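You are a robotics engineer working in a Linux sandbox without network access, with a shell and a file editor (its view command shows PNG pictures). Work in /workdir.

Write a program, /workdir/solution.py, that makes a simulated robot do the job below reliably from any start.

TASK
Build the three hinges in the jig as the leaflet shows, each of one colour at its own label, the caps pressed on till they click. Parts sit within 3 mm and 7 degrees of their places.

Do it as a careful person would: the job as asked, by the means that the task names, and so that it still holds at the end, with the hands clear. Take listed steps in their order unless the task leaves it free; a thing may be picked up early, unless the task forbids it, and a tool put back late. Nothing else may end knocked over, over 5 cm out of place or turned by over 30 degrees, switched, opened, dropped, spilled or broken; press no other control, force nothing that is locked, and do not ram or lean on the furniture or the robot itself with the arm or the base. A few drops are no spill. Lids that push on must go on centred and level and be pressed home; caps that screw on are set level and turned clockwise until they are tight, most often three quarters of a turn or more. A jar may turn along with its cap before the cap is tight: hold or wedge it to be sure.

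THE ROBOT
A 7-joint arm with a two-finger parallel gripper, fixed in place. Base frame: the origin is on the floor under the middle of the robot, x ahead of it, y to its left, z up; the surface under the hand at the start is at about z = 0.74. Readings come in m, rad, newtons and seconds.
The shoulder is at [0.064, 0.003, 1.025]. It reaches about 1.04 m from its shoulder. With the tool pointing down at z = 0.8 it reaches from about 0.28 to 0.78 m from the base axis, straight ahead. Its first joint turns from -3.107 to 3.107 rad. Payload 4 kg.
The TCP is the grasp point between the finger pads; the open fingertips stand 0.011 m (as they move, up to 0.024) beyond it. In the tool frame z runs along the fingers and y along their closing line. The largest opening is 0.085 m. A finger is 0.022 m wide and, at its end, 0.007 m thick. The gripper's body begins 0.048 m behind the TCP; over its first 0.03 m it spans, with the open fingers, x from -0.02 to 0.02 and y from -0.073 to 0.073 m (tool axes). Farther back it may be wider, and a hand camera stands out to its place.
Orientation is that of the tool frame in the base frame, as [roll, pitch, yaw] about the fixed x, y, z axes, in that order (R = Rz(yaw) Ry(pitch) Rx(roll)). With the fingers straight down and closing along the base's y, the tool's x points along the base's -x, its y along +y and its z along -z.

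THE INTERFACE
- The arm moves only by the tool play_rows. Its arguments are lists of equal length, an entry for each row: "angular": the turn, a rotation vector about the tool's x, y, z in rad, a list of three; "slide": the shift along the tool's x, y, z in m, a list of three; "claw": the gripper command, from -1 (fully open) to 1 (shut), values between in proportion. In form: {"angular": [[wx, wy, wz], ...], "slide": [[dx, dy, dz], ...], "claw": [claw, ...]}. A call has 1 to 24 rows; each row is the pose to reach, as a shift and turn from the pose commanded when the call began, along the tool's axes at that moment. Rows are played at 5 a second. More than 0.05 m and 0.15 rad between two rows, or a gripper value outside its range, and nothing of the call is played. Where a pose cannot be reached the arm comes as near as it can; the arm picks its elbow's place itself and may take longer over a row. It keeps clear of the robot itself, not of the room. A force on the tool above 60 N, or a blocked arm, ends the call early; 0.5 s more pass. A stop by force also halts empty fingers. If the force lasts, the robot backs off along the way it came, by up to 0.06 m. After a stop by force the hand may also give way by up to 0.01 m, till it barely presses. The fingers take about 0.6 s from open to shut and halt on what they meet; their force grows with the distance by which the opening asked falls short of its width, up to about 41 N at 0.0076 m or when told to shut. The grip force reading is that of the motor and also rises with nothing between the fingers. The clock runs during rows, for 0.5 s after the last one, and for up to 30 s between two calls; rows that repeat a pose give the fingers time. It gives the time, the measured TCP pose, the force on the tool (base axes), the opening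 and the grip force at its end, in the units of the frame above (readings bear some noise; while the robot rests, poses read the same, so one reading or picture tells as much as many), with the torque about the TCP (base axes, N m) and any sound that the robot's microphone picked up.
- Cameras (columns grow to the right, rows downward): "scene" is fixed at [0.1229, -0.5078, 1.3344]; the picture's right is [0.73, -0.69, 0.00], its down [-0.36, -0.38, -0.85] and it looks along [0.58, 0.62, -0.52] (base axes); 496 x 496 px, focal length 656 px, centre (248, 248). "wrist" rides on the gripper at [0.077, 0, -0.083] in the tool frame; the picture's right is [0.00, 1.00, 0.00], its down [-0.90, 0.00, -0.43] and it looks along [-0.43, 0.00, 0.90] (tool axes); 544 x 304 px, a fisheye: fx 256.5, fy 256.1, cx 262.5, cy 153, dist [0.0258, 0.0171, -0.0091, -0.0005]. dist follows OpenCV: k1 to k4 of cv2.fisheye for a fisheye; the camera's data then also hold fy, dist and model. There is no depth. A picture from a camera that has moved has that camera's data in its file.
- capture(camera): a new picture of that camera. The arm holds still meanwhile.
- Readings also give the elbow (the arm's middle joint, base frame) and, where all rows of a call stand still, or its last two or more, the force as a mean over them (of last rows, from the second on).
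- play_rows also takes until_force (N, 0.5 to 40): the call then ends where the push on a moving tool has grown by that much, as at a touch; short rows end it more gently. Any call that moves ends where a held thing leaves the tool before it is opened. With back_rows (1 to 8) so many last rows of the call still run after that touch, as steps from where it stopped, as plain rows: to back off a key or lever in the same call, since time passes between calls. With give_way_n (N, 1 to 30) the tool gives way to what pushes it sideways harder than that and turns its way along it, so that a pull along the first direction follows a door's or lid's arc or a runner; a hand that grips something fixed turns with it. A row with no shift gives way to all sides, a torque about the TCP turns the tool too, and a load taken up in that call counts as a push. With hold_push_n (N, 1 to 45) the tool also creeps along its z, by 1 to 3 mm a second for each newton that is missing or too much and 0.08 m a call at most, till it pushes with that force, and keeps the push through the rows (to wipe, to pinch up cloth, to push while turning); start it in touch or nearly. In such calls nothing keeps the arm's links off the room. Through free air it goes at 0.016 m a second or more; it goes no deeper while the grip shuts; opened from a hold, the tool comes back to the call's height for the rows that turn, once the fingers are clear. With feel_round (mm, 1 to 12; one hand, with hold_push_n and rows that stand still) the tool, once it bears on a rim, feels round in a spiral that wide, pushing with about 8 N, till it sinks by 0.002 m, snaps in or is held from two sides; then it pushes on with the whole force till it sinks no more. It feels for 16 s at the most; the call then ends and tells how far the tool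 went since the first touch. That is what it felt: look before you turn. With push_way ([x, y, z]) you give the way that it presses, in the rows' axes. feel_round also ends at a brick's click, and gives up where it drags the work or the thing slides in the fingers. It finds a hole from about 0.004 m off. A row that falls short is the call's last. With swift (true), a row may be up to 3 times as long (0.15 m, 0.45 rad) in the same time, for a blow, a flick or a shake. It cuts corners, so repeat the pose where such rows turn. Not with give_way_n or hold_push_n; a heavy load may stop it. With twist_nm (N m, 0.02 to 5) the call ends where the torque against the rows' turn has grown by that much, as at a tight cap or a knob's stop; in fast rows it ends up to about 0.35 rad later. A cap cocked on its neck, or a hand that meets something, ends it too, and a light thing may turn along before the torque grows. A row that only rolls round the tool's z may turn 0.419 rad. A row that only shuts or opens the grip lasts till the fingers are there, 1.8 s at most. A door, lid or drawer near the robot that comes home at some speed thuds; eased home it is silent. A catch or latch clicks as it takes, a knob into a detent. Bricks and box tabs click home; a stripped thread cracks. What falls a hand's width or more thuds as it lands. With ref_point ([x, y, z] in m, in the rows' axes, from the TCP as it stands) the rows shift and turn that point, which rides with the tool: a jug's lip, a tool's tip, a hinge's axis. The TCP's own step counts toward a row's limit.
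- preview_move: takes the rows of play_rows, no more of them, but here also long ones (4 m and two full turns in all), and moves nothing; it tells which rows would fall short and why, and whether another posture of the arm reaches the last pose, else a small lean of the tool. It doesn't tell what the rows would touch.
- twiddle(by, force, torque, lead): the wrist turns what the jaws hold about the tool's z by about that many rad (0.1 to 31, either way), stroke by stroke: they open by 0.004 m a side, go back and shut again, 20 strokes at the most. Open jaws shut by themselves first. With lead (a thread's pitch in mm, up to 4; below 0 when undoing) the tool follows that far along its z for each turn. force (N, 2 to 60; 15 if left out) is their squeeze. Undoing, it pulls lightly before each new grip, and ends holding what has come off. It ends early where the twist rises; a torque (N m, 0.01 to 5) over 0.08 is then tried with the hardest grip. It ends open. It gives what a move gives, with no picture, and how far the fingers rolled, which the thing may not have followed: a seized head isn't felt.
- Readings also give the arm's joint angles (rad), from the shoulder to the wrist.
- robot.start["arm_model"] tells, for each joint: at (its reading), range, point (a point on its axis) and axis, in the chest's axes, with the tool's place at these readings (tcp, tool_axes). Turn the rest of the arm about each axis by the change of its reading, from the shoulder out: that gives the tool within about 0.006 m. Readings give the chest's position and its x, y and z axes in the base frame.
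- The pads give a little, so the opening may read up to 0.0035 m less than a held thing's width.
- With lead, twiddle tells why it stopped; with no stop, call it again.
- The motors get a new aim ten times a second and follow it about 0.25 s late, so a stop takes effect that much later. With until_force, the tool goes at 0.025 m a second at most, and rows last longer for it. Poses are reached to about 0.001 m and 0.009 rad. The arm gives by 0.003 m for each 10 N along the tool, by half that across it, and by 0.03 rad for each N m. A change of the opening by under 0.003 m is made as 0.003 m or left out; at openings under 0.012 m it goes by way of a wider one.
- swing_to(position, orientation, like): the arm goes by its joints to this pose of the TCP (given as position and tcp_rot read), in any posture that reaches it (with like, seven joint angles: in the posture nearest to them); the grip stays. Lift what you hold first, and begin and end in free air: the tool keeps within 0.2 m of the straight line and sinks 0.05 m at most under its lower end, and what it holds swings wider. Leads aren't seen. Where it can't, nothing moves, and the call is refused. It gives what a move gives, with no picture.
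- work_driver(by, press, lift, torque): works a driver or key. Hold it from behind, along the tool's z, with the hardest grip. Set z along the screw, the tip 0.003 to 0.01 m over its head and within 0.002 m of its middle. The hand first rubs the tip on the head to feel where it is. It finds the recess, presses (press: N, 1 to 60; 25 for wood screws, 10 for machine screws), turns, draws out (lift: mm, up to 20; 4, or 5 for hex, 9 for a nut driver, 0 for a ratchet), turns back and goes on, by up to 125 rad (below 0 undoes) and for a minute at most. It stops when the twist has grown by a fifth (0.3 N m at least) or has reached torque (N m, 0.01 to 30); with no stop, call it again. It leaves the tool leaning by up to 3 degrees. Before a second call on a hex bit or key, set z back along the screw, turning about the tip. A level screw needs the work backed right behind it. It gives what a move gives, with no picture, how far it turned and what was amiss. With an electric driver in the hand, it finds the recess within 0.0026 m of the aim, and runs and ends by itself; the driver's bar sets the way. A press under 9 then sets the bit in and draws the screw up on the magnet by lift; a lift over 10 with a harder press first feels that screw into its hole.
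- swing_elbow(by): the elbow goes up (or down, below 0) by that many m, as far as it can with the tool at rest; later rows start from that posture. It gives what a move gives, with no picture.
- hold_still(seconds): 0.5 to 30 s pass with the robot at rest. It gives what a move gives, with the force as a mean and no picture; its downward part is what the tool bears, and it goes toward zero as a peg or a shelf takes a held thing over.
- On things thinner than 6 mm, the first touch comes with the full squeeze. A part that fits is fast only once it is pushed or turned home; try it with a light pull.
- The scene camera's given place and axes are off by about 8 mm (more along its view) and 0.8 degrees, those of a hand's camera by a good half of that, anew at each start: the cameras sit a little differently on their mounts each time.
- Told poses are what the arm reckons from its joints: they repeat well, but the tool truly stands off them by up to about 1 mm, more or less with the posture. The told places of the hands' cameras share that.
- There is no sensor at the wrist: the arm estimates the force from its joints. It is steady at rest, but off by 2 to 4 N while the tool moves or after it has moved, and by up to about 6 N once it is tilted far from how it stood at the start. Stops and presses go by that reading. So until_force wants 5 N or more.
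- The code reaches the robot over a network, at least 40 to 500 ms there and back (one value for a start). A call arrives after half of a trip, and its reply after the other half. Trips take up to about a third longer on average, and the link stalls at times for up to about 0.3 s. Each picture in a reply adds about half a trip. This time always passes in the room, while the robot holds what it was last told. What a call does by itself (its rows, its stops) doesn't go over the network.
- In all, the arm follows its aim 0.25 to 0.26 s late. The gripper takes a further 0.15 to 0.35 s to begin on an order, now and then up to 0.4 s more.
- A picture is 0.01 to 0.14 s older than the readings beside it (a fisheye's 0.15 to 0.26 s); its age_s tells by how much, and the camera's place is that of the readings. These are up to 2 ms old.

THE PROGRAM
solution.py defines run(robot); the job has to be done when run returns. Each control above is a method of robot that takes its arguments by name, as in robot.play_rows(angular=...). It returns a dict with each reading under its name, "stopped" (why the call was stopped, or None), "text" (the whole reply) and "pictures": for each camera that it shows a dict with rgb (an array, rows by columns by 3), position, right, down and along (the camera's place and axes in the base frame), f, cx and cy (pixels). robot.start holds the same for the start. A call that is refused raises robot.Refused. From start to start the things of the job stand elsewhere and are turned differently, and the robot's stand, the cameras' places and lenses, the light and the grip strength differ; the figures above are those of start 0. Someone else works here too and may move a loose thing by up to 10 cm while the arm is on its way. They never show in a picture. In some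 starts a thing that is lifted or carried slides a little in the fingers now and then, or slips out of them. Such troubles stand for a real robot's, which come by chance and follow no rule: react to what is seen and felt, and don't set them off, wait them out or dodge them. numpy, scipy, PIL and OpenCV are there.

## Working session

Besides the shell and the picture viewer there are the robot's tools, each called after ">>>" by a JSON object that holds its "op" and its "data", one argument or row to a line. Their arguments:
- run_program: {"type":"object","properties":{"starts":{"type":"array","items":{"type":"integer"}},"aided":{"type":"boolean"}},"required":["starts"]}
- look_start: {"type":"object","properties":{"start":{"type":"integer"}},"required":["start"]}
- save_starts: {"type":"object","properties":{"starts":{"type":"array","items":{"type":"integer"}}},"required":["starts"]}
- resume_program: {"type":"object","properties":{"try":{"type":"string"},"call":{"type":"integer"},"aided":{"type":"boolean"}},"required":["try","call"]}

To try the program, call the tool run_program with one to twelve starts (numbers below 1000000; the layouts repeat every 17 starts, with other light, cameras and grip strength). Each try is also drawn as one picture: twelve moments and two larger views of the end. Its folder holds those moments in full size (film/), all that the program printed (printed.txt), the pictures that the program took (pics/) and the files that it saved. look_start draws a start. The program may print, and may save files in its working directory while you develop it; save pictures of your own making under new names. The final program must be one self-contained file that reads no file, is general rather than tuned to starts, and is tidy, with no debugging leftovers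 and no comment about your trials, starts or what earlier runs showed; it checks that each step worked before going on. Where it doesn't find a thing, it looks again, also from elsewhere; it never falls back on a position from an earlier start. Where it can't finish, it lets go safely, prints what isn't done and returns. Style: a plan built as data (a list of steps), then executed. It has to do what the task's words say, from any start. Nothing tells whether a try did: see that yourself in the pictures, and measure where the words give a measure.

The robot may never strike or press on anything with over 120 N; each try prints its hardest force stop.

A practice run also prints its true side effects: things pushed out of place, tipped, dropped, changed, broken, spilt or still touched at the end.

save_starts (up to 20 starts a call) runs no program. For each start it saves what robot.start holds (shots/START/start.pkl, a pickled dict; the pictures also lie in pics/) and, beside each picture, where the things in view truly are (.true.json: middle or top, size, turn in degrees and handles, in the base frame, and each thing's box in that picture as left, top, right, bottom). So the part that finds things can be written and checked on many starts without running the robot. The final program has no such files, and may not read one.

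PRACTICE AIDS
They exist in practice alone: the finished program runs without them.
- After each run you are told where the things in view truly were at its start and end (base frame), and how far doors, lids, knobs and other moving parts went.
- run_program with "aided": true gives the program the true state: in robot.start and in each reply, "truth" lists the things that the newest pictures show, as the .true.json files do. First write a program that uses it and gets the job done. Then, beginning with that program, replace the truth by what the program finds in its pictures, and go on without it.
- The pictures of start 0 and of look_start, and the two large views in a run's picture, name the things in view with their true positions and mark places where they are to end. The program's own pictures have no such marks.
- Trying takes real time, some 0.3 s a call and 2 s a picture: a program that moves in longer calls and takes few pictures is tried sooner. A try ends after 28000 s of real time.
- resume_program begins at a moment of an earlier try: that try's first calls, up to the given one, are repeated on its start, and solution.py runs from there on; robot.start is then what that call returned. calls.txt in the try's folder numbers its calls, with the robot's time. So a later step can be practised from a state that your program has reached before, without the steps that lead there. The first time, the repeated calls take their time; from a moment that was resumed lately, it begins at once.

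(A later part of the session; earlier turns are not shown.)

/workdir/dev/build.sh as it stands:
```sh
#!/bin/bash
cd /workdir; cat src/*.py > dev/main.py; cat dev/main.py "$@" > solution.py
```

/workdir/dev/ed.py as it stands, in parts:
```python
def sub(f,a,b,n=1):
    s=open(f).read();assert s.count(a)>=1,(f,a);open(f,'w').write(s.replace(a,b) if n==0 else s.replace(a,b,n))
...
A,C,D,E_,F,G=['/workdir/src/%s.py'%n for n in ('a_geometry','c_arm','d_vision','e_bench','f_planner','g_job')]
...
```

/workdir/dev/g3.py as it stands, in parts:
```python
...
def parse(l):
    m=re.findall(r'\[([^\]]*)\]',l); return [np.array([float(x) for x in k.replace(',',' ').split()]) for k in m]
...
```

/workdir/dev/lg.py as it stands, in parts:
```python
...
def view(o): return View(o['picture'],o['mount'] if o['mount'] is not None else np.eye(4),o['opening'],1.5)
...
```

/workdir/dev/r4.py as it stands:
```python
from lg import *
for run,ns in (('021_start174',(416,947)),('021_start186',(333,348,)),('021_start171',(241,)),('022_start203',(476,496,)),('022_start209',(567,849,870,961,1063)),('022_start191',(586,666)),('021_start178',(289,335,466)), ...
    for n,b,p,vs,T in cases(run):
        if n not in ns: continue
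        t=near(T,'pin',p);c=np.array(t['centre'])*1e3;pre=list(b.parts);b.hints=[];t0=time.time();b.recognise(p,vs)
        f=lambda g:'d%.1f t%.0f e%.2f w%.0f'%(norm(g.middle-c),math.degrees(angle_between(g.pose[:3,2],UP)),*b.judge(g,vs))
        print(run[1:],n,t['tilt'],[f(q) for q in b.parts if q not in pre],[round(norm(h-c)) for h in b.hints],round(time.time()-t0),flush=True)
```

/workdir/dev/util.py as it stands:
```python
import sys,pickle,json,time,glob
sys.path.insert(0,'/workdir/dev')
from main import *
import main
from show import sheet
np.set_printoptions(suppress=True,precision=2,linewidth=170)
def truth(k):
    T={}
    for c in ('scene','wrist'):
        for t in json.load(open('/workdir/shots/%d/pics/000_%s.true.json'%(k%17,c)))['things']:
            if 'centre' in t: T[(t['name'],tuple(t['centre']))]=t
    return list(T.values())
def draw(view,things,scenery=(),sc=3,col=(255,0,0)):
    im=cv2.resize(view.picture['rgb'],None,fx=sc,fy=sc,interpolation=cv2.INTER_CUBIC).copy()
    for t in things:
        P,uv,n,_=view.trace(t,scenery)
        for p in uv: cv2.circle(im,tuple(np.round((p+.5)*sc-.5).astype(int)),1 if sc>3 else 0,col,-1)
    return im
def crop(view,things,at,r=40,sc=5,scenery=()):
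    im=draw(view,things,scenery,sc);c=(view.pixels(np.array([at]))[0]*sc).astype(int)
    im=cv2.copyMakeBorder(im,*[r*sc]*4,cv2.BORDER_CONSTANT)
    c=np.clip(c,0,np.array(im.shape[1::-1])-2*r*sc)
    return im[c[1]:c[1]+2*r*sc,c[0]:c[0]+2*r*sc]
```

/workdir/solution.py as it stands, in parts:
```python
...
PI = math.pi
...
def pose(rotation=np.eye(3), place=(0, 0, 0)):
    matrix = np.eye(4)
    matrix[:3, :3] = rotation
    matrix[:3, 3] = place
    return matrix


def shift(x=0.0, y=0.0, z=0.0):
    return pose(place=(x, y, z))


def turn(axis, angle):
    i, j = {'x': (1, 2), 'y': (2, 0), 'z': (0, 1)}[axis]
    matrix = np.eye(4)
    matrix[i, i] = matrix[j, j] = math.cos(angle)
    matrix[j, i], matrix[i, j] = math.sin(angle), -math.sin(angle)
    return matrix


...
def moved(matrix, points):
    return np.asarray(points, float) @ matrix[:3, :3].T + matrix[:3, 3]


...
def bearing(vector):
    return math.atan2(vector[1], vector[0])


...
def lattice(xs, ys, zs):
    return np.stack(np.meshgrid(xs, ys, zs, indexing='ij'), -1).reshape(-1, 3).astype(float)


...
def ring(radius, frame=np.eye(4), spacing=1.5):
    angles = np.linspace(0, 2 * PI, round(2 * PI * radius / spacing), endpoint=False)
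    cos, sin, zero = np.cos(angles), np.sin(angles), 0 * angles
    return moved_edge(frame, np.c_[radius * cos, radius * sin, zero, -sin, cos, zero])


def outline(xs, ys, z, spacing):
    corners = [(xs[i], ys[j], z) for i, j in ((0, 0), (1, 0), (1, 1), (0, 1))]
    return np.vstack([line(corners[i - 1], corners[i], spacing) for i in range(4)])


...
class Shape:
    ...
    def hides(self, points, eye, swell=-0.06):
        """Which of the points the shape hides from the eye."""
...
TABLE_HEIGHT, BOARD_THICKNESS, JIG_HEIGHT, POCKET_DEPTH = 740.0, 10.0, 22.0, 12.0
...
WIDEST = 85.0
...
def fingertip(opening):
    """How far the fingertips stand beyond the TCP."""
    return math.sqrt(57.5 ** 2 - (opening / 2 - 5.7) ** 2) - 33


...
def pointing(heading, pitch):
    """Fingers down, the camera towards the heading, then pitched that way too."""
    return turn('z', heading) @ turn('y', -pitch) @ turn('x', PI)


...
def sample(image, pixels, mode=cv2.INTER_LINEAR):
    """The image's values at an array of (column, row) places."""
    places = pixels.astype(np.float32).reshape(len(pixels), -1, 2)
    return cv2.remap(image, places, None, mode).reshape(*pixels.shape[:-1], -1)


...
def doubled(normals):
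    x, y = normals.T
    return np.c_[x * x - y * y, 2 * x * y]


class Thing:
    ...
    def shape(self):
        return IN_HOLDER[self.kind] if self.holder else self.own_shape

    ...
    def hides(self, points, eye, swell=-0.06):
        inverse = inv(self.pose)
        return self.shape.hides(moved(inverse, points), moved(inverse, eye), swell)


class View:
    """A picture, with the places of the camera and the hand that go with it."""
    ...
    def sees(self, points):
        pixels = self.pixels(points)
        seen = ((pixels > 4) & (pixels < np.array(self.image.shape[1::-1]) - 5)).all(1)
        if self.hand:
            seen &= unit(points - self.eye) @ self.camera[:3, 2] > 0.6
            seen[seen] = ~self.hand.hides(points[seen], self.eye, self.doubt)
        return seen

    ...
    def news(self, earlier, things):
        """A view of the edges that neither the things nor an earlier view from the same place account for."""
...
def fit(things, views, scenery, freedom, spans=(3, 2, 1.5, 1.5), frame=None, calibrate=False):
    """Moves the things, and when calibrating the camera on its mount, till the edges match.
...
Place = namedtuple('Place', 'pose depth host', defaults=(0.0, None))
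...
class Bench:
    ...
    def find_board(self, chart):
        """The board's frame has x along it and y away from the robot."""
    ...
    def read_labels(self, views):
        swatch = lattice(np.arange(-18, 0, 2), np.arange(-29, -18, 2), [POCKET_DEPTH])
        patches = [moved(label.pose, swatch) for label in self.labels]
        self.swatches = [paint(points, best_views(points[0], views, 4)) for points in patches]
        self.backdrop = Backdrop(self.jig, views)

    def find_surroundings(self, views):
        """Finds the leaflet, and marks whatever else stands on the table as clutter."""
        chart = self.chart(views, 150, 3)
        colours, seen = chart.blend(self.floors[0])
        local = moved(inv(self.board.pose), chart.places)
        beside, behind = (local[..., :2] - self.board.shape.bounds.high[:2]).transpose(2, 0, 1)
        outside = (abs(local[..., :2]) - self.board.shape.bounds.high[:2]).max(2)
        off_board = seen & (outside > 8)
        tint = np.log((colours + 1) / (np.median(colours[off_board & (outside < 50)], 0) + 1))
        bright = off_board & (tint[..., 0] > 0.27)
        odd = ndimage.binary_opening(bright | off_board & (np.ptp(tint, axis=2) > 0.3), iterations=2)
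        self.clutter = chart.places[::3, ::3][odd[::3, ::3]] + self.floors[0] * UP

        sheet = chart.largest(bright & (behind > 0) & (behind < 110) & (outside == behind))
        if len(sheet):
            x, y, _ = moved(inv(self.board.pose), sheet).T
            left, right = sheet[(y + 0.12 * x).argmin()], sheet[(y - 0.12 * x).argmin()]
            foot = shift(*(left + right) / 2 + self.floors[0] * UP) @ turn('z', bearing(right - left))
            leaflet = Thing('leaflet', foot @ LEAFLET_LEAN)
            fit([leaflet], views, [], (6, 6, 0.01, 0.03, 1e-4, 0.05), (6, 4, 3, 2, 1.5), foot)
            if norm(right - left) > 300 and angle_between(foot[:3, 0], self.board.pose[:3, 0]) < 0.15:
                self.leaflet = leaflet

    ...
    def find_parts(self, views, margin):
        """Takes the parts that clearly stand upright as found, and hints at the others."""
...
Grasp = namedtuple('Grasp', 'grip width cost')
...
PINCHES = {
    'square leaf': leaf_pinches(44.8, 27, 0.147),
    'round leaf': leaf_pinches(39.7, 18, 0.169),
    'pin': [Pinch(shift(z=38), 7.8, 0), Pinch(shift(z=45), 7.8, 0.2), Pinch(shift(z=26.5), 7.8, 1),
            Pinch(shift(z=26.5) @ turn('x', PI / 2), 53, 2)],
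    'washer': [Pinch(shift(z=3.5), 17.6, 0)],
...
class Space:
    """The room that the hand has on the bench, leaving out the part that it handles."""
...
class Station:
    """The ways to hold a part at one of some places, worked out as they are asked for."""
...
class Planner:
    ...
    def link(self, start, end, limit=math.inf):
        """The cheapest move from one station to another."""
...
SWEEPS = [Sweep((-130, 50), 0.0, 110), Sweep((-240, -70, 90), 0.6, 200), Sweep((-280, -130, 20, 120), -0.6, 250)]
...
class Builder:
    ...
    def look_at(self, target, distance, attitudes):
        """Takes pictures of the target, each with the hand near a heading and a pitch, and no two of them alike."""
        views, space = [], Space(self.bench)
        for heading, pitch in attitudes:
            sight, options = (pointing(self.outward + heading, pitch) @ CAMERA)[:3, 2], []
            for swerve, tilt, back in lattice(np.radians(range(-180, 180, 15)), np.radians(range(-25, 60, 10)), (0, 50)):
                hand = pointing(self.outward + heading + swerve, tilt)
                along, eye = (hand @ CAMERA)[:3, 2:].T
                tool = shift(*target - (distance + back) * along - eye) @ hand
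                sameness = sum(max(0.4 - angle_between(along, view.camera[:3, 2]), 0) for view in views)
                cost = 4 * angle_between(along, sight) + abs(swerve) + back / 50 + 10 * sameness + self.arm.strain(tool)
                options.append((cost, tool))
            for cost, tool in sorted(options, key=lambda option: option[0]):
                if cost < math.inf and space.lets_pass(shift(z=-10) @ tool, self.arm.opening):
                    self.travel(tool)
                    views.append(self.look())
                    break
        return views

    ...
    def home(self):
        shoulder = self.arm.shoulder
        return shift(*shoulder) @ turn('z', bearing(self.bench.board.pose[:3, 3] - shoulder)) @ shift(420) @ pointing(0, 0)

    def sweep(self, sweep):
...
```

```bash
cd /workdir && cat src/f_planner.py; time dev/py dev/r4.py
```

```text
# ---------------------------------------------------------------- planning

GAPE = 14.0         # how much wider than a part the fingers open
MARGIN = 4.0        # what the body of the hand keeps from things
PLAYS = [(MARGIN, GAPE), (2.0, 10.0), (0.0, 6.0)]   # margins and gapes for ever tighter places
SET_DOWN_COST = 3.0
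PUSH = 24.0         # how far the fingertips go to push a wedged part free

# A pinch closes along the y axis of its frame, which is given in the part's frame.
Pinch = namedtuple('Pinch', 'frame width cost')
# A grip is the tool's pose in the part's frame.
Grasp = namedtuple('Grasp', 'grip width cost')
Move = namedtuple('Move', 'cost grasp start gape place', defaults=[None] * 4)


def leaf_pinches(tip, height, slope):
    """Across the knuckle; from end to end; and lengthwise, for a leaf that stands or lies on either face."""
    middle, length, lengthwise = (tip - KNUCKLE) / 2, tip + KNUCKLE, turn('z', PI / 2)
    return ([Pinch(shift(z=27) @ turn('z', skew), 2 * KNUCKLE, abs(skew)) for skew in (0, -0.24, 0.24, -0.48, 0.48)]
            + [Pinch(shift(5, 0, LEAF_HEIGHT / 2) @ turn('x', PI / 2), LEAF_HEIGHT, 0.5),
               Pinch(shift(middle, 0, height) @ lengthwise, length, 1.0)]
            + [Pinch(turn('z', face * slope) @ shift(middle, -face * 4.8, height) @ lengthwise, length, 1.5)
               for face in (-1, 1)])


PINCHES = {
    'square leaf': leaf_pinches(44.8, 27, 0.147),
    'round leaf': leaf_pinches(39.7, 18, 0.169),
    'pin': [Pinch(shift(z=38), 7.8, 0), Pinch(shift(z=45), 7.8, 0.2), Pinch(shift(z=26.5), 7.8, 1),
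            Pinch(shift(z=26.5) @ turn('x', PI / 2), 53, 2)],
    'washer': [Pinch(shift(z=3.5), 17.6, 0)],
    'cap': [Pinch(shift(z=13.8), 17.5, 0), Pinch(shift(z=11.5) @ turn('x', PI / 2), 23, 2)],
}


@functools.cache
def hand_boxes(opening, margin):
    """The hand as arrays of low and high corners, all corners, and the margin that each box keeps."""
    boxes = fingers(opening) + HAND_BODY
    margins = np.array([0, 0] + [margin - 2.5] * 4 + [margin] * len(HAND_BODY))
    return (np.array([box.low for box in boxes]), np.array([box.high for box in boxes]),
            np.vstack([box.corners() for box in boxes]), margins)


def hand_gaps(points, opening, margin):
    """How far points, in the tool's frame, stay outside the hand and its margins."""
    lows, highs, _, margins = hand_boxes(round(opening, 1), margin)
    excess = np.maximum(lows - points[:, None], points[:, None] - highs)
    return (norm(np.maximum(excess, 0), axis=2) + np.minimum(excess.max(2), 0) - margins).min(1)


@functools.cache
def grasps_of(kind):
    """Every pinch from every side, with the part deep in the pads or near a corner of them."""
    return [Grasp(pinch.frame @ turn('y', angle) @ turn('z', flip) @ shift(aside, 0, depth - fingertip(pinch.width)),
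                  pinch.width, pinch.cost + 2.5 / depth + 2 / (11 - abs(aside)))
            for pinch, angle, flip, depth, aside in itertools.product(
                PINCHES[kind], np.linspace(0, 2 * PI, 44, endpoint=False), (0, PI), (2.5, 4.5, 7, 10), (0, -4, 4, -8, 8))]


class Space:
    """The room that the hand has on the bench, leaving out the part that it handles."""

    def __init__(self, bench, handled=None, margin=MARGIN):
        self.bench, self.margin = bench, margin
        clouds = [(moved(slab.pose, slab.shape.bounds.edges(None, 4)[:, :3]), 0.5) for slab in bench.slabs]
        clouds += [(thing.points(), 0.7 if thing.placed else 2.5) for thing in bench.parts if thing is not handled]
        clouds += [(holder.points(), 0.7) for holder in bench.holders]
        if handled and handled.holder:
            clouds.append((handled.bare_holder().points(), 0.7))
        clutter = bench.clutter
        for part in bench.parts:
            clutter = clutter[norm((clutter - part.middle)[:, :2], axis=1) > part.shape.radius + 25]
        patch = lattice(np.arange(-36, 37, 12), np.arange(-36, 37, 12), [10])
        clutter = np.vstack([clutter] + [bench.ground(hint) + patch for hint in bench.hints])
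        clouds += [(bench.leaflet.points(), 8.0), (clutter + CLUTTER_HEIGHT * UP, 8.0), (clutter + 15 * UP, 8.0)]
        self.points = np.vstack([points for points, _ in clouds])
        self.halos = np.concatenate([np.full(len(points), halo) for points, halo in clouds])

    def crowding(self, tool, opening):
        """0 where the hand is well clear, up to 1 where it only just fits, and infinite where it does not."""
        _, _, corners, margins = hand_boxes(round(opening, 1), self.margin)
        corners = moved(tool, corners)
        if (corners[:, 2] - np.repeat(margins, 8) < self.bench.floor(corners) - 0.4).any():
            return math.inf
        points = moved(inv(tool), self.points)
        near = (abs(points[:, 0] - 18) < 98) & (abs(points[:, 1]) < 93) & (points[:, 2] < 45)
        gaps = hand_gaps(points[near], opening, self.margin) - self.halos[near]
        if gaps.min(initial=1) < 0:
            return math.inf
        return 1 - gaps[self.halos[near] > 1].min(initial=10) / 10

    def lets_pass(self, tool, opening, load=None):
        """Whether the hand, with some play, and the thing that it carries are clear of everything."""
        if load:
            points = load.points()
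            near = norm(self.points - load.middle, axis=1) < load.shape.radius + 20
            if (points[:, 2] < self.bench.floor(points) + 8).any() or (load.distance(self.points[near]) < 8).any():
                return False
        return self.crowding(tool, opening) < 0.7 and self.crowding(shift(z=-10) @ tool, opening) < math.inf

    def free_spots(self, near, count):
        """Level spots with much room around them, at an easy reach."""
        length, width, _ = self.bench.board.shape.bounds.high
        spots = moved(self.bench.board.pose, lattice(np.arange(-length, length, 20), np.arange(-width - 70, width, 20), [0]))
        spots[:, 2] = self.bench.floor(spots)
        tree = KDTree(self.points[:, :2])
        room, tall_room = tree.query(spots[:, :2])[0], KDTree(self.points[self.halos > 0.6, :2]).query(spots[:, :2])[0]
        costs = (abs(norm(spots[:, :2], axis=1) - 520) + 0.1 * norm(spots - near, axis=1) - np.minimum(tall_room, 150)
                 + 1e3 * (room < 45) + 1e3 * (spots[:, 2] > self.bench.floors[1]))
        chosen = []
        for spot in spots[costs.argsort()]:
            if all(norm(spot - other) > 90 for other in chosen):
                chosen.append(spot)
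        return [shift(*spot) for spot in chosen[:count]]


class Station:
    """The ways to hold a part at one of some places, worked out as they are asked for."""

    def __init__(self, planner, places, care=1.0, gape=GAPE):
        self.planner, self.gape, self.known = planner, gape, {}
        turns = 1 if planner.part.kind in LEAVES else 24    # a turned part may face any way
        self.places = [place._replace(pose=where) for place in places for where in yaws(place.pose, turns)]
        upward = np.einsum('pi,gij->gpj', [place.pose[2] for place in self.places], planner.grips)
        pitch, roll = np.arccos(np.clip(-upward[..., 2], -1, 1)), abs(upward[..., 1])
        self.bounds = np.where((pitch < 1.1) & (roll < 0.35), care * pitch ** 2 + 20 * roll ** 2, math.inf)

    def best(self, index):
        """The least cost of a grasp here, and the place for it."""
        if index not in self.known:
            self.known[index] = self.work_out(self.planner.grasps[index], self.bounds[index])
        return self.known[index]

    def work_out(self, grasp, bounds):
        arm, space = self.planner.arm, self.planner.space
        options = [(bound + arm.strain(place.pose @ grasp.grip), place)
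                   for bound, place in zip(bounds, self.places) if bound < math.inf]
        best = math.inf, None
        for cost, place in sorted(options, key=lambda option: option[0]):
            tool, wide = place.pose @ grasp.grip, grasp.width + self.gape
            for lift, opening in ((0, grasp.width), (0, wide), (HOVER / 2, wide), (HOVER, wide)):
                if cost < best[0]:
                    cost += space.crowding(shift(z=lift) @ tool, opening) / 2
            if cost < best[0] and arm.joints(shift(z=HOVER) @ tool) is not None:
                best = cost, place
        return best


class Planner:
    """Finds the next move of a part: to its seat, or else to where it can be gripped anew."""

    def __init__(self, arm, bench, part, margin, gape):
        self.arm, self.bench, self.part, self.space = arm, bench, part, Space(bench, part, margin)
        self.grasps = grasps_of(part.kind)
        self.grips = np.array([grasp.grip for grasp in self.grasps])
        self.costs = np.array([grasp.cost for grasp in self.grasps])
        self.spots = [where for spot in self.space.free_spots(part.middle, 2) for where in yaws(spot, 12)]
        poses = [part.pose] + [end_over_end(part)] * (part.kind == 'pin' and not part.holder)
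        self.start = Station(self, [Place(where) for where in poses], gape=gape)

    def fits_in_hand(self, grasp):
        return hand_gaps(moved(inv(grasp.grip), self.part.own_shape.skin), grasp.width + 0.8, 2.5).min() > 0

    def link(self, start, end, limit=math.inf):
        """The cheapest move from one station to another."""
        leaving, arriving = self.costs + start.bounds.min(1), end.bounds.min(1)
        best = Move(limit)
        for index in (leaving + arriving).argsort():
            if leaving[index] + arriving[index] >= best.cost:
                break
            cost, source = start.best(index)
            cost += self.costs[index]
            if cost + arriving[index] < best.cost:
                extra, place = end.best(index)
                if cost + extra < best.cost and self.fits_in_hand(self.grasps[index]):
                    best = Move(cost + extra, self.grasps[index], source.pose, start.gape, place)
        return best

    def set_downs(self):
        """Where the part can be stood up, and where it can be laid down."""
        kind = self.part.kind
        stands = [Place(spot) for spot in self.spots]
        if kind in ('pin', 'cap'):
            stands = [Place(holder.pose, holder.shape.bounds.high[2], holder) for holder in self.bench.empty(kind)]
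        lying = [Thing(kind, spot @ rest.pose) for rest in RESTS for spot in self.spots
                 if rest.kind == kind and rest.pose[2, 2] < 0.5]
        return [stands, [Place(where) for thing in lying for where in (thing.pose, end_over_end(thing))]]

    def next_move(self, seat):
        """A part that stands heads for its seat; a fallen one is stood up first."""
        stands = is_upright(self.part)
        goals, *detours = filter(None, [[seat] if stands else [], *self.set_downs()])
        onward = Station(self, goals, care=4 if stands else 1)
        best = self.link(self.start, onward)
        for count, places in enumerate(detours, 1):
            toll = count * SET_DOWN_COST
            if best.cost < toll + 1:
                break
            for place in places:
                halt = Station(self, [place])
                first = self.link(self.start, halt, best.cost - toll)
                second = self.link(halt, onward, best.cost - toll - first.cost) if first.grasp else first
                if second.grasp:
                    best = first._replace(cost=first.cost + second.cost + toll)
            onward = Station(self, places)
        return best

    def move_aside(self):
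        """A move into the open for the part as it lies."""
        foot = np.r_[self.part.middle[:2], self.part.points()[:, 2].min() - 2]
        return self.link(self.start, Station(self, [Place(spot @ shift(*-foot) @ self.part.pose) for spot in self.spots]))


def plan_move(arm, bench, part, seat=None):
    for margin, gape in PLAYS:
        planner = Planner(arm, bench, part, margin, gape)
        move = planner.next_move(seat)
        if move.grasp:
            return move
    return planner.move_aside()


def plan_push(arm, bench, part):
    """Where the shut fingertips can come down beside a wedged part, and the way to push it into more room."""
    space, points, xs = Space(bench, part, 0.0), part.points(), np.arange(-48, 49, 3)
    spots = part.middle * (1, 1, 0) + lattice(xs, xs, [points[:, 2].min() + 2])
    beside = abs(KDTree(points[:, :2]).query(spots[:, :2])[0] - 12.5) < 2.5
    spots = spots[beside & (abs(spots[:, 2] - 2 - bench.floor(spots)) < 2)]
    hands = [shift(z=11 * abs(math.sin(pitch))) @ pointing(heading, pitch) @ shift(z=-fingertip(0))
             for pitch in (0, -0.4, 0.4) for heading in np.radians(range(0, 360, 15))]

    def room(push):
        gaps = [other.distance(points + t * push[1]) for other in bench.besides(part) for t in (0.4, 0.8)]
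        return np.minimum(np.min(gaps, 0), 15).mean() + min(np.min(gaps), 0)

    pushes = [(spot, PUSH * unit((part.middle - spot) * (1, 1, 0))) for spot in spots]
    for spot, way in sorted(pushes, key=room, reverse=True):
        steps = (0 * way, way, way / 2, HOVER / 2 * UP, way + HOVER / 2 * UP, HOVER * UP)
        for tool in sorted((shift(*spot) @ hand for hand in hands), key=arm.strain):
            if (arm.strain(tool) < math.inf and hand_gaps(moved(inv(tool), points), 0, 2.5).min() > 1.5
                    and all(space.crowding(shift(*step) @ tool, 0) < math.inf for step in steps)):
                return tool, way
    return None
21_start174 416 90 ['d1.0 t90 e0.45 w28'] [] 6
21_start174 947 90 ['d3.8 t90 e0.47 w27'] [] 6
21_start186 333 90 [] [5] 6
21_start186 348 90 ['d7.0 t77 e0.42 w25'] [] 6
21_start171 241 111 ['d1.0 t68 e0.56 w44'] [] 6
22_start203 476 114 [] [] 6
22_start203 496 114 ['d2.2 t65 e0.48 w33'] [] 6
22_start209 567 113 [] [] 7
22_start209 849 113 ['d1.1 t68 e0.45 w29'] [] 7
22_start209 870 113 ['d2.2 t66 e0.39 w22'] [] 7
22_start209 961 113 ['d2.7 t66 e0.40 w23'] [] 8
22_start209 1063 113 ['d1.3 t69 e0.44 w28'] [] 7
22_start191 586 0 [] [] 6
22_start191 666 0 [] [] 7
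21_start178 289 90 ['d1.6 t90 e0.51 w36'] [] 7
21_start178 335 90 ['d1.0 t90 e0.62 w51'] [] 5
21_start178 466 90 ['d1.1 t90 e0.55 w38'] [] 7
22_start178 187 90 [] [1] 6
22_start178 202 90 ['d1.8 t90 e0.58 w44'] [] 7
22_start178 276 90 ['d1.1 t90 e0.55 w42'] [] 6
22_start178 332 90 [] [2] 7
real	2m40.672s
user	2m38.083s
sys	0m1.945s
```

```bash
cd /workdir && cat dev/z7.py dev/lg.py dev/debug.py dev/drops.py; grep -n "" runs/023_start211/printed.txt | tail -20
```

```text
from lg import *
def guesses(b,p,vs):
    G=b.resting(Chart(vs,shift(*p),45,45))
    for kind in filter(b.lacks,PINCHES): G+=b.leaning(kind,p,vs)
    return b.ranked(G,vs)
if __name__=='__main__':
  rows=[]
  for a in sys.argv[1:]:
    run,n0=a.split(':')
    for n,b,p,vs,T in cases(run):
        if n!=int(n0): continue
        G=guesses(b,p,vs)
        print(run,n,[(t['name'],t['centre'],t['tilt']) for t in T if norm(np.array(t['centre'][:2])*1e3-p[:2])<35 and 'jig' not in t['name']])
        for g in G[:3]:
            c=np.log(paint(upper_side(g),vs)/b.grey)
            print('  ',g.kind,g.middle.round(),round(math.degrees(angle_between(g.pose[:3,2],UP))),np.round(b.judge(g,vs),2),[round(float(evidence(g,[v],b.scenery).share),2) for v in vs],c.round(2))
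        rows.append(np.hstack([crop(v,G[:1],G[0].middle if G else p,40,4,b.scenery) for i,v in enumerate((vs*2)[:4])]))
  cv2.imwrite('/workdir/tmp/a.png',np.vstack(rows)[...,::-1])
from util import *
def LOG(run): return pickle.load(open(glob.glob('/workdir/runs/'+run+'*')[0]+'/log.pkl','rb'))
def view(o): return View(o['picture'],o['mount'] if o['mount'] is not None else np.eye(4),o['opening'],1.5)
def steps(L,a,b):
    for o in L:
        if 'reply' in o and a<=o['n']<=b and 'position' in o['reply']:
            r=o['reply'];print(o['n'],o['call'][:4],(np.array(r['position'])*1e3).round(1),np.round(r['force'],1),np.round(np.array(r['tcp_rot'])*1e3),'w%.1f'%(r['gripper_width']*1e3),[l[:60] for l in r['text'].split('\n') if 'heard' in l or 'stopped' in l] or '')
def restore(st):
    b=Bench();bp,lo,hi=st['board'];b.board=Thing('board',bp,shape=Shape([Box(*zip(lo,hi))],spacing=20));b.jig=Thing('jig',st['jig']);b.leaflet=Thing('leaflet',st['leaflet'])
    def T(d):
        t=Thing(d['kind'],d['pose'],d['holder']);t.paint,t.hinge,t.placed=d['paint'],d['hinge'],d['placed'];return t
    b.parts=[T(d) for d in st['parts']];b.holders=[T(d) for d in st['holders']];b.swatches=st['labels'];b.grey=st.get('grey',np.array([100.,103,107]));b.clutter=st['clutter'];return b
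def mute(v,b): v.mute(b.backdrop);return v
_BD={}
def backdrop(b,L,M):
    if id(L) not in _BD:
        n0=[o for o in L if o.get('tag')=='state'][0]['n']
        _BD.clear();_BD[id(L)]=Backdrop(b.jig,[View(p['picture'],M,85) for p in L if p.get('tag')=='look' and p['n']<=n0])
    b.backdrop=_BD[id(L)]
def grey_of(L):
    c=np.vstack([o['picture']['rgb'][::8,::8].reshape(-1,3) for o in L if o.get('tag')=='look'][:10])+1.;bl=c[:,2]/c[:,0];return np.median(c[bl<np.percentile(bl,30)],0)
def cases(run):
    "close examinations: bench, place, views, truths"
    _BD.clear();L=LOG(run);looks=[o for o in L if o.get('tag')=='look']
    for o in L:
        if o.get('tag')=='recognise':
            mine=[p for p in looks if p['n']<=o['n']][-o['views']:];ns={p['n'] for p in mine}
            T={(t['name'],tuple(t['centre'])):t for p in L if 'reply' in p and p['n'] in ns for t in (p['reply'].get('truth') or []) if 'centre' in t}
            b=restore(o['state'])
            if 'grey' not in o['state']: b.grey=grey_of(L)
            backdrop(b,L,o['state']['mount'])
            yield o['n'],b,o['place'],[mute(view(p),b) for p in mine],list(T.values())
def near(T,kind,p):
    ts=[t for t in T if kind.split()[0] in t['name']]
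    return min(ts,key=lambda t:norm(np.array(t['centre'])*1e3-p)) if ts else None
def searches(run):
    _BD.clear();L=LOG(run);looks=[o for o in L if o.get('tag')=='look'];n0=[o for o in L if o.get('tag')=='state'][0]['n']
    for o in L:
        if o.get('tag')=='search' and o['sweep']==0:
            new=[p for p in looks if o['since']<p['n']<=o['n']];old=[p for p in looks if p['n']<=n0][-5-len(new):-5];M=o['state']['mount'];ns={p['n'] for p in new}
            T={(t['name'],tuple(t['centre'])):t for p in L if 'reply' in p and p['n'] in ns for t in (p['reply'].get('truth') or []) if 'centre' in t}
            b=restore(o['state']);backdrop(b,L,M)
            yield o['n'],b,[mute(view(p),b) for p in new],[View(p['picture'],M,85,1.5) for p in old],list(T.values())


import pickle as _pk, traceback as _tb, time as _time
np.set_printoptions(suppress=True, precision=2, linewidth=200)
_LOG = []; _F = None; _R = None
def _say(*a):
    print('[%d]' % _R.n, *a, file=_F, flush=True)
class _Spy:
    def __init__(s, robot): s.robot, s.start, s.Refused, s.n, s.truth = robot, robot.start, robot.Refused, 0, None
    def __getattr__(s, name):
        f = getattr(s.robot, name)
        def call(**k):
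            r = f(**k); s.n += 1
            if r.get('pictures'): s.truth = r.get('truth')
            extra = [l for l in r['text'].split('\n') if any(w in l for w in ('heard', 'reach', 'short', 'stopped', 'left', 'felt', 'slip'))]
            if (extra or r.get('stopped')) and name != 'swing_elbow': _say('   ', 'touch' if 'changed by as much' in r['text'] else [e[:90] for e in extra] or r.get('stopped'), (1e3 * np.array(r.get('position', 0))).round(1))
            _LOG.append(dict(n=s.n, call=name, args=k, reply={a: b for a, b in r.items() if a != 'pictures'}))
            return r
        return call
def _wrap(cls, name, after=None, before=None):
    f = getattr(cls, name)
    def g(self, *a, **k):
        pre = before(self, *a) if before else None
        try: r = f(self, *a, **k)
        except Trouble as e:
            _say('TROUBLE in', name, e); raise
        if after: after(self, r, pre, *a)
        return r
    setattr(cls, name, g)
def _d(a, b): return untwist(inv(a) @ b) * [1, 1, 1, 1e3, 1e3, 1e3]
def _true(part):
    if not _R.truth: return ''
    m = moved(part.pose, part.own_shape.middle)
    ts = [t for t in _R.truth if part.kind.split()[0] in t['name'] and 'centre' in t]
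    if not ts: return ''
    t = min(ts, key=lambda t: norm(np.array(t['centre']) * 1e3 - m))
    return 'off %s tilt %s/%.0f' % ((m - np.array(t['centre']) * 1e3).round(1), t.get('tilt'), math.degrees(angle_between(part.pose[:3, 2], UP)))
def _desc(T): return 'r%.0f p%.0f h%.0f' % (norm(T[:2, 3]), math.degrees(math.atan2(T[2, 0], -T[2, 2])), math.degrees(bearing(T[:3, 0])))
def _keep(tag, b, view, **k):
    _LOG.append(dict(n=_R.n, tag=tag, picture=view.picture, mount=b.mount, opening=b.arm.opening, at=b.arm.at,
                     things=[(t.kind, t.pose, t.holder) for t in b.bench.scenery], **k))
def _a_look(b, v, pre): b._view = v; _keep('look', b, v)
_wrap(Builder, 'look', _a_look)
def _plain(t): return dict(kind=t.kind, pose=t.pose, holder=t.holder, paint=t.paint, hinge=t.hinge, placed=t.placed)
def _state(b):
    n = b.bench
    return dict(n=_R.n, mount=b.mount, aim=b.arm.aim, claw=b.arm.claw, board=(n.board.pose, n.board.shape.bounds.low, n.board.shape.bounds.high), jig=n.jig.pose, leaflet=n.leaflet.pose,
                parts=[_plain(t) for t in n.parts], holders=[_plain(t) for t in n.holders], labels=n.swatches, grey=n.grey, clutter=n.clutter.astype(np.float32), model=_R.start.get('arm_model'))
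def _a_survey(b, r, pre):
    _say('mount', _d(np.eye(4), b.mount), 'parts', len(b.bench.parts), 'holders', len(b.bench.holders))
_wrap(Builder, 'survey', _a_survey)
_wrap(Bench, 'find_parts', lambda b, r, pre, *a: _say('found', len(b.parts), 'hints', np.round(b.hints).tolist()))
def _a_search(b, r, pre, sweep):
    _say('search', SWEEPS.index(sweep), 'known', len(b.bench.parts), 'hints', np.round(b.bench.hints).astype(int).tolist())
    _LOG.append(dict(n=_R.n, tag='search', since=pre, sweep=SWEEPS.index(sweep), state=_state(b)))
_wrap(Builder, 'search', _a_search, lambda b, s: _R.n)
def _b_rec(n, place, views):
    _LOG.append(dict(n=_R.n, tag='recognise', place=place, views=len(views), state=_state(_B))); return list(n.parts + n.holders), _time.time()
def _a_rec(n, r, pre, place, views):
    _say('recognise', place.round(), '%.0fs' % (_time.time() - pre[1]), ['%s%s e%.2f %s' % (p.kind, '+h' * p.holder, n.judge(p, views).share, _true(p)) for p in n.parts + n.holders if not any(p is q for q in pre[0])])
_wrap(Bench, 'recognise', _a_rec, _b_rec)
def _a_init(b, r, pre, robot):
    global _B
    _B = b
_wrap(Builder, '__init__', _a_init)
def _b_mount(b, kind, hinge):
    _say('=====', kind, hinge); _LOG.append(dict(n=_R.n, tag='state', step=(kind, hinge), state=_state(b)))
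_wrap(Builder, 'mount_part', None, _b_mount)
_wrap(Builder, 'stand_up_fallen', None, lambda b: _b_mount(b, 'fallen', -1))
_wrap(Builder, 'pick', lambda b, r, pre, part, m: _say('picked w %.1f' % b.arm.opening, 'grip change', _d(m.grasp.grip, b.grip)),
      lambda b, part, m: _say('plan c%.1f g%.1f w%.0f' % (m.cost, m.grasp.cost, m.grasp.width), _desc(m.start @ m.grasp.grip), '->', _desc(m.place.pose @ m.grasp.grip), m.place.host and m.place.host.kind))
def _a_locate(b, r, pre, part, v):
    _say('locate', (part.pose[:3, 3] - pre[:3, 3]), 'e%.2f' % b.bench.judge(part, [v]).share, _true(part)); _keep('locate', b, v, part=(part.kind, part.pose, part.holder), prior=pre)
_wrap(Builder, 'locate', _a_locate, lambda b, part, v: part.pose)
def _a_grip(b, r, pre, v):
    foot = inv(b.grip)[:3, 3] - inv(pre)[:3, 3]
    _say('in hand foot', foot, 'turn', untwist(inv(b.grip) @ pre)[3:] * 1e3, 'e%.2f' % evidence(b.carried(v.tool), [v], []).share, _true(b.carried(v.tool))); _keep('grip', b, v, part=(b.held.kind, v.tool @ inv(b.grip), False), prior=v.tool @ inv(pre))
_wrap(Builder, 'measure_grip', _a_grip, lambda b, v: b.grip)
def _a_aim(b, r, pre, place, v):
    b._goal = r @ b.grip @ inv(v.tool) @ b.arm.at; _say('host shift', r[:3, 3] - place.pose[:3, 3], 'goal', b._goal[:3, 3]); _keep('host', b, v, goal=r, prior=place.pose, host=place.host and (place.host.kind, place.host.pose))
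_wrap(Builder, 'aim_at', _a_aim)
def _a_lower(b, goal, pre, place):
    goal = b._goal
    foot = inv(b.grip)[:3, 3]
    _say('lowered: foot off', moved(b.arm.at, foot) - moved(goal, foot), 'force', b.arm.force, 'w %.1f' % b.arm.opening)
_wrap(Builder, 'lower_into', _a_lower)
_wrap(Arm, 'press_till_click', lambda a, r, pre: _say('press', a.clicks, 'tip', moved(pre[0], fingertip(0) * UP), 'w %.1f' % a.opening, 'moved', a.at[:3, 3] - pre[0][:3, 3], 'peak', max([o['reply']['force'][2] for o in _LOG if 'reply' in o and o['n'] > pre[1]] or [0]), 'force', a.force), lambda a: (a.at, _R.n))
def _a_check(b, r, pre, part):
    _say('seat', r, _d(pre, part.pose), 'e%.2f' % evidence(part, [b._view], b.bench.scenery).share, _true(part)); _keep('seat', b, b._view, part=(part.kind, part.pose, False), prior=pre)
_wrap(Builder, 'is_seated', _a_check, lambda b, part: part.pose)
_wrap(Builder, 'feel_floor', lambda b, r, pre, g, tip: _say('floor felt %.1f' % (r[2, 3] - g[2, 3]), 'at off', (b.arm.at - r)[:3, 3]))
_wrap(Builder, 'press_home', lambda b, r, pre, cap: _say('pressed home', r, 'cap', cap.pose[:3, 3]))
_wrap(Builder, 'push_free', lambda b, r, pre, p: _say('pushed', p.kind, 'from', pre.round(), 'to', p.middle.round(), _true(p)), lambda b, p: p.middle)
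_wrap(Builder, 'carry', None, lambda b, *a: _LOG.append(dict(n=_R.n, tag='carry', part=b.bench.parts.index(a[0]), state=_state(b))))
_wrap(Builder, 'way_to', lambda b, r, pre, g: r[0] and _say('TIGHT way', r[0], _desc(b.arm.aim), _desc(g)))
import sys as _sys
_wrap(Builder, 'recover', None, lambda b: isinstance(_sys.exc_info()[1], NUMERICAL_ERRORS) and _say('NUMERICAL', _tb.format_exc()))
PLAN = [s._replace(action=getattr(Builder, s.action.__name__)) if s.action.__name__ != 'g' else s for s in PLAN]
_run = run
def run(robot):
    global _F, _R
    _F = open('trace.txt', 'w'); _R = _Spy(robot); t0 = _time.time()
    try: _run(_R)
    except Exception: _say(_tb.format_exc()); print('CRASH', _tb.format_exc()[-300:])
    finally:
        _say('real time', _time.time() - t0); _pk.dump(_LOG, open('log.pkl', 'wb'))

_rng = None
_aim_over = Builder.aim_over
_drops = []
def _dropping(self, place, side):
    global _rng
    _rng = _rng or np.random.default_rng(int(abs(_R.start['position'][0] * 1e5 + _R.start['pictures']['scene']['rgb'].sum())))
    if side == 10 and place.host and place.host.kind in ('jig', 'square leaf', 'pin', 'round leaf') and _drops.count(self.held.kind) < _MAX.get(self.held.kind, 2) and _rng.random() < 0.6:
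        _drops.append(self.held.kind)
        goal = shift(z=place.depth + 18) @ place.pose @ self.grip
        t = _rng.choice([0, _rng.uniform(0, 0.75)])
        where = self.arm.aim.copy(); where[:3, 3] += t * (goal - where)[:3, 3]; where[2, 3] = max(where[2, 3], self.arm.aim[2, 3]) + _rng.uniform(-10 * (t == 0), 15)
        where = where @ twist(np.r_[0, 0, 0, _rng.normal(0, 0.05, 2), 0])
        self.travel(where)
        self.arm.grip(self.arm.opening + 12); self.arm.grip(0)
        _say('FORCED DROP', self.held.kind, self.arm.at[:3, 3].round())
        self.check_hold()
    return _aim_over(self, place, side)
Builder.aim_over = _dropping
_MAX = {'square leaf': 0}

_plan_move = plan_move
_pushed = []
def plan_move(arm, bench, part, seat=None):
    if seat and not part.holder and _pushed.count(part.kind) < min(_drops.count(part.kind), 1) and part.middle[2] < 785 and plan_push(arm, bench, part):
        _pushed.append(part.kind); _say('FORCED PUSH'); return Move(math.inf)
    return _plan_move(arm, bench, part, seat)
1:put the pin on hinge 3: the pin slipped out of the hand
2:put the pin on hinge 3: the pin is not where it should be
3:put the pin on hinge 3: no pin is to be found
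4:put the pin on hinge 3: the pin is not where it should be
5:put the pin on hinge 3: no pin is to be found
6:put the pin on hinge 3: no pin is to be found
7:put the pin on hinge 3: no pin is to be found
8:put the pin on hinge 3: no pin is to be found
9:put the pin on hinge 3: no pin is to be found
10:put the pin on hinge 3: no pin is to be found
11:Not done: put the pin on hinge 3; put the washer on hinge 1; put the washer on hinge 2; put the washer on hinge 3; put the round leaf on hinge 1; put the round leaf on hinge 2; put the round leaf on hinge 3; put the cap on hinge 1; put the cap on hinge 2; put the cap on hinge 3; take the hand away
```

```bash
cd /workdir && awk 'length>120{print FILENAME":"FNR": "length": "$0}' src/*.py; python3 -m pyflakes dev/main.py 2>&1 | head; python3 - <<'E'
import ast,re,collections
s=open('/workdir/dev/main.py').read();t=ast.parse(s)
names=[]
for n in ast.walk(t):
    if isinstance(n,(ast.FunctionDef,ast.ClassDef)): names.append(n.name)
for n in t.body:
    if isinstance(n,ast.Assign):
        for x in ast.walk(n.targets[0]):
            if isinstance(x,ast.Name): names.append(x.id)
    if isinstance(n,(ast.Import,ast.ImportFrom)): names+= [a.asname or a.name for a in n.names]
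for n in sorted(set(names)):
    if len(re.findall(r'\b'+n+r'\b',s))<2: print('unused',n)
for n in ast.walk(t):
    if isinstance(n,ast.FunctionDef):
        used={x.id for b in n.body for x in ast.walk(b) if isinstance(x,ast.Name) and isinstance(x.ctx,ast.Load)}
        for a in n.args.args:
            if a.arg not in used: print('unused arg',n.name,a.arg)
        for x in {x.id for b in n.body for x in ast.walk(b) if isinstance(x,ast.Name) and isinstance(x.ctx,ast.Store)}-used-{'_'}: print('unused var',n.name,x)
attrs=collections.Counter(x.attr for x in ast.walk(t) if isinstance(x,ast.Attribute) and isinstance(x.ctx,ast.Load))
for a in {x.attr for x in ast.walk(t) if isinstance(x,ast.Attribute) and isinstance(x.ctx,ast.Store)}:
    if not attrs[a]: print('unused attr',a)
E
```

```text
src/a_geometry.py:257: 121:         keyhole = np.vstack([ring(9.25, shift(z=POCKET_DEPTH), 2.5), outline((0, 46), (-2.65, 2.65), POCKET_DEPTH, 2.5)])
src/d_vision.py:252: 122:         floors, swollen = (np.max([level * slab.hides(points, view.eye, swell) for level, slab in enumerate(slabs, 1)], 0)
src/d_vision.py:294: 121:     return sorted((view for view in views if view.sees(point[None])[0]), key=lambda view: norm(view.eye - point))[:count]
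src/d_vision.py:437: 131:             scores -= sample(field, pixels + offsets[:, None]).reshape(len(spots), -1) @ doubled(along).ravel() / len(edges) ** 0.7
src/e_bench.py:421: 122:         chart = self.chart([view.news(before, self.holders + self.parts) for view, before in zip(views, earlier)], 150, 2)
src/f_planner.py:60: 122:                 PINCHES[kind], np.linspace(0, 2 * PI, 44, endpoint=False), (0, PI), (2.5, 4.5, 7, 10), (0, -4, 4, -8, 8))]
src/f_planner.py:107: 125:         spots = moved(self.bench.board.pose, lattice(np.arange(-length, length, 20), np.arange(-width - 70, width, 20), [0]))
src/f_planner.py:214: 122:         return self.link(self.start, Station(self, [Place(spot @ shift(*-foot) @ self.part.pose) for spot in self.spots]))
src/g_job.py:90: 121:             for swerve, tilt, back in lattice(np.radians(range(-180, 180, 15)), np.radians(range(-25, 60, 10)), (0, 50)):
src/g_job.py:111: 123:         return shift(*shoulder) @ turn('z', bearing(self.bench.board.pose[:3, 3] - shoulder)) @ shift(420) @ pointing(0, 0)
src/g_job.py:139: 122:         self.first_views, close = ([View(view.picture, self.mount, WIDEST) for view in group] for group in (views, close))
src/g_job.py:216: 122:         fit([slipped], [view], [], (across, 0.5, 3, 0.01, 0.006 + pivot / 3, 0.02 + swivel / 2), (4, 3, 2, 2, 1.5), frame)
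python3.13: No module named pyflakes
unused __add__
unused run
unused arg edges eye
unused var find_surroundings beside
```

```bash
cd /workdir && cat dev/ed.py; grep -n "recognise\|search\|TROUBLE\|FORCED" runs/023_start211/trace.txt | tail -60 | cut -c1-170
```

```text
def sub(f,a,b,n=1):
    s=open(f).read();assert s.count(a)>=1,(f,a);open(f,'w').write(s.replace(a,b) if n==0 else s.replace(a,b,n))
def cut(f,a,z,b):
    s=open(f).read();i=s.index(a);j=s.index(z,i) if z else len(s);open(f,'w').write(s[:i]+b+s[j:])
A,C,D,E_,F,G=['/workdir/src/%s.py'%n for n in ('a_geometry','c_arm','d_vision','e_bench','f_planner','g_job')]
DBG='/workdir/dev/debug.py'
140:[1035] recognise [705.   3. 784.] 9s []
141:[1055] recognise [589. 190. 762.] 7s []
142:[1073] recognise [722. -81. 762.] 10s []
143:[1137] search 1 known 14 hints [[685, 113, 776], [800, -301, 754]]
144:[1156] recognise [685. 113. 784.] 10s []
145:[1179] recognise [ 800. -301.  752.] 6s []
146:[1266] search 2 known 14 hints []
147:[1266] TROUBLE in mount_part no pin is to be found
149:[1299] search 0 known 14 hints [[589, 190, 776], [611, 161, 0], [703, 51, 0], [705, 3, 0], [529, 340, 776]]
150:[1316] recognise [589. 190. 762.] 5s []
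151:[1331] recognise [611. 161. 762.] 5s []
152:[1348] recognise [703.  51. 784.] 7s []
153:[1366] recognise [705.   3. 784.] 5s []
154:[1386] recognise [529. 340. 762.] 10s []
155:[1451] search 1 known 14 hints []
156:[1540] search 2 known 14 hints [[801, -304, 754]]
157:[1564] recognise [ 801. -304.  752.] 6s []
158:[1564] TROUBLE in mount_part no pin is to be found
160:[1599] search 0 known 14 hints [[800, -305, 754], [611, 159, 0], [705, 51, 0], [705, 3, 0], [529, 340, 776], [589, 190, 776]]
161:[1620] recognise [ 800. -305.  752.] 6s []
162:[1636] recognise [611. 159. 762.] 5s []
163:[1653] recognise [705.  51. 784.] 6s []
164:[1671] recognise [705.   3. 784.] 6s []
165:[1691] recognise [529. 340. 762.] 6s []
166:[1709] recognise [589. 190. 762.] 5s []
167:[1773] search 1 known 14 hints [[685, 112, 776]]
168:[1791] recognise [685. 112. 784.] 5s []
169:[1881] search 2 known 14 hints []
170:[1881] TROUBLE in mount_part no pin is to be found
172:[1914] search 0 known 14 hints [[589, 190, 776], [611, 159, 0], [703, 51, 0], [705, 3, 0], [529, 340, 776], [707, 22, 776]]
173:[1931] recognise [589. 190. 762.] 5s []
174:[1946] recognise [611. 159. 762.] 5s []
175:[1963] recognise [703.  51. 784.] 6s []
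176:[1978] recognise [705.   3. 784.] 5s []
177:[1998] recognise [529. 340. 762.] 9s []
178:[2015] recognise [707.  22. 784.] 6s []
179:[2080] search 1 known 14 hints []
180:[2170] search 2 known 14 hints []
181:[2170] TROUBLE in mount_part no pin is to be found
183:[2203] search 0 known 14 hints [[589, 190, 776], [611, 159, 0], [703, 51, 0], [946, 445, 0], [529, 340, 776]]
184:[2220] recognise [589. 190. 762.] 4s []
185:[2235] recognise [611. 159. 762.] 5s []
186:[2253] recognise [703.  51. 784.] 6s []
187:[2272] recognise [946. 445. 752.] 4s []
188:[2290] recognise [529. 340. 762.] 5s []
189:[2354] search 1 known 14 hints []
190:[2441] search 2 known 14 hints [[801, -304, 754]]
191:[2465] recognise [ 801. -304.  752.] 5s []
192:[2465] TROUBLE in mount_part no pin is to be found
194:[2500] search 0 known 14 hints [[801, -303, 754], [611, 159, 0], [705, 49, 0], [705, 5, 0], [529, 340, 776], [589, 190, 776], [707, 27, 776]]
195:[2521] recognise [ 801. -303.  752.] 6s []
196:[2538] recognise [611. 159. 762.] 5s []
197:[2555] recognise [705.  49. 784.] 6s []
198:[2570] recognise [705.   5. 784.] 6s []
199:[2590] recognise [529. 340. 762.] 6s []
200:[2608] recognise [589. 190. 762.] 5s []
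201:[2625] recognise [707.  27. 784.] 6s []
202:[2690] search 1 known 14 hints []
203:[2779] search 2 known 14 hints []
204:[2779] TROUBLE in mount_part no pin is to be found
```

```bash
cd /workdir && dev/py - <<'E'
from ed import *
sub(A,"""        keyhole = np.vstack([ring(9.25, shift(z=POCKET_DEPTH), 2.5), outline((0, 46), (-2.65, 2.65), POCKET_DEPTH, 2.5)])
""","""        slot = outline((0, 46), (-2.65, 2.65), POCKET_DEPTH, 2.5)
        keyhole = np.vstack([ring(9.25, shift(z=POCKET_DEPTH), 2.5), slot])
""")
sub(D,"""        floors, swollen = (np.max([level * slab.hides(points, view.eye, swell) for level, slab in enumerate(slabs, 1)], 0)
                           for swell in (-1.2, 1.2))
""","""        floors, swollen = (np.max([k * slab.hides(points, view.eye, swell) for k, slab in enumerate(slabs, 1)], 0)
                           for swell in (-1.2, 1.2))
""")
sub(D,"""    return sorted((view for view in views if view.sees(point[None])[0]), key=lambda view: norm(view.eye - point))[:count]
""","""    showing = [view for view in views if view.sees(point[None])[0]]
    return sorted(showing, key=lambda view: norm(view.eye - point))[:count]
""")
sub(D,"""            scores -= sample(field, pixels + offsets[:, None]).reshape(len(spots), -1) @ doubled(along).ravel() / len(edges) ** 0.7
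""","""            shown = sample(field, pixels + offsets[:, None]).reshape(len(spots), -1)
            scores -= shown @ doubled(along).ravel() / len(edges) ** 0.7
""")
sub(E_,"""        chart = self.chart([view.news(before, self.holders + self.parts) for view, before in zip(views, earlier)], 150, 2)
""","""        news = [view.news(before, self.holders + self.parts) for view, before in zip(views, earlier)]
        chart = self.chart(news, 150, 2)
""")
sub(E_,"""        beside, behind = (local[..., :2] - self.board.shape.bounds.high[:2]).transpose(2, 0, 1)
""","""        behind = local[..., 1] - self.board.shape.bounds.high[1]
""")
sub(F,"""    return [Grasp(pinch.frame @ turn('y', angle) @ turn('z', flip) @ shift(aside, 0, depth - fingertip(pinch.width)),
                  pinch.width, pinch.cost + 2.5 / depth + 2 / (11 - abs(aside)))
            for pinch, angle, flip, depth, aside in itertools.product(
                PINCHES[kind], np.linspace(0, 2 * PI, 44, endpoint=False), (0, PI), (2.5, 4.5, 7, 10), (0, -4, 4, -8, 8))]
""","""    angles, depths, asides = np.linspace(0, 2 * PI, 44, endpoint=False), (2.5, 4.5, 7, 10), (0, -4, 4, -8, 8)
    return [Grasp(pinch.frame @ turn('y', angle) @ turn('z', flip) @ shift(aside, 0, depth - fingertip(pinch.width)),
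                  pinch.width, pinch.cost + 2.5 / depth + 2 / (11 - abs(aside)))
            for pinch, angle, flip, depth, aside in itertools.product(PINCHES[kind], angles, (0, PI), depths, asides)]
""")
sub(F,"""        spots = moved(self.bench.board.pose, lattice(np.arange(-length, length, 20), np.arange(-width - 70, width, 20), [0]))
""","""        xs, ys = np.arange(-length, length, 20), np.arange(-width - 70, width, 20)
        spots = moved(self.bench.board.pose, lattice(xs, ys, [0]))
""")
sub(F,"""        return self.link(self.start, Station(self, [Place(spot @ shift(*-foot) @ self.part.pose) for spot in self.spots]))
""","""        places = [Place(spot @ shift(*-foot) @ self.part.pose) for spot in self.spots]
        return self.link(self.start, Station(self, places))
""")
sub(G,"""        views, space = [], Space(self.bench)
        for heading, pitch in attitudes:
""","""        views, space = [], Space(self.bench)
        variations = lattice(np.radians(range(-180, 180, 15)), np.radians(range(-25, 60, 10)), (0, 50))
        for heading, pitch in attitudes:
""")
sub(G,"""            for swerve, tilt, back in lattice(np.radians(range(-180, 180, 15)), np.radians(range(-25, 60, 10)), (0, 50)):
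""","""            for swerve, tilt, back in variations:
""")
sub(G,"""        shoulder = self.arm.shoulder
        return shift(*shoulder) @ turn('z', bearing(self.bench.board.pose[:3, 3] - shoulder)) @ shift(420) @ pointing(0, 0)
""","""        heading = bearing(self.bench.board.pose[:3, 3] - self.arm.shoulder)
        return shift(*self.arm.shoulder) @ turn('z', heading) @ shift(420) @ pointing(0, 0)
""")
sub(G,"""        self.first_views, close = ([View(view.picture, self.mount, WIDEST) for view in group] for group in (views, close))
        bench.find_board(bench.chart(self.first_views, 140, 2))
        bench.read_labels(self.first_views + close)
        bench.find_surroundings(self.first_views)
        bench.find_parts(self.first_views + close, SWEEPS[0].margin)
""","""        views, close = ([View(view.picture, self.mount, WIDEST) for view in group] for group in (views, close))
        bench.find_board(bench.chart(views, 140, 2))
        bench.read_labels(views + close)
        bench.find_surroundings(views)
        bench.find_parts(views + close, SWEEPS[0].margin)
        self.first_views = views
""")
sub(G,"""        fit([slipped], [view], [], (across, 0.5, 3, 0.01, 0.006 + pivot / 3, 0.02 + swivel / 2), (4, 3, 2, 2, 1.5), frame)
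""","""        freedom = across, 0.5, 3, 0.01, 0.006 + pivot / 3, 0.02 + swivel / 2
        fit([slipped], [view], [], freedom, (4, 3, 2, 2, 1.5), frame)
""")
E
awk 'length>120{print FILENAME":"FNR": "length}' src/*.py; bash dev/build.sh dev/debug.py dev/drops.py; cp -r src tmp/src_024; python3 -c "import ast;ast.parse(open('/workdir/solution.py').read())"
```

```text
(no output)
```

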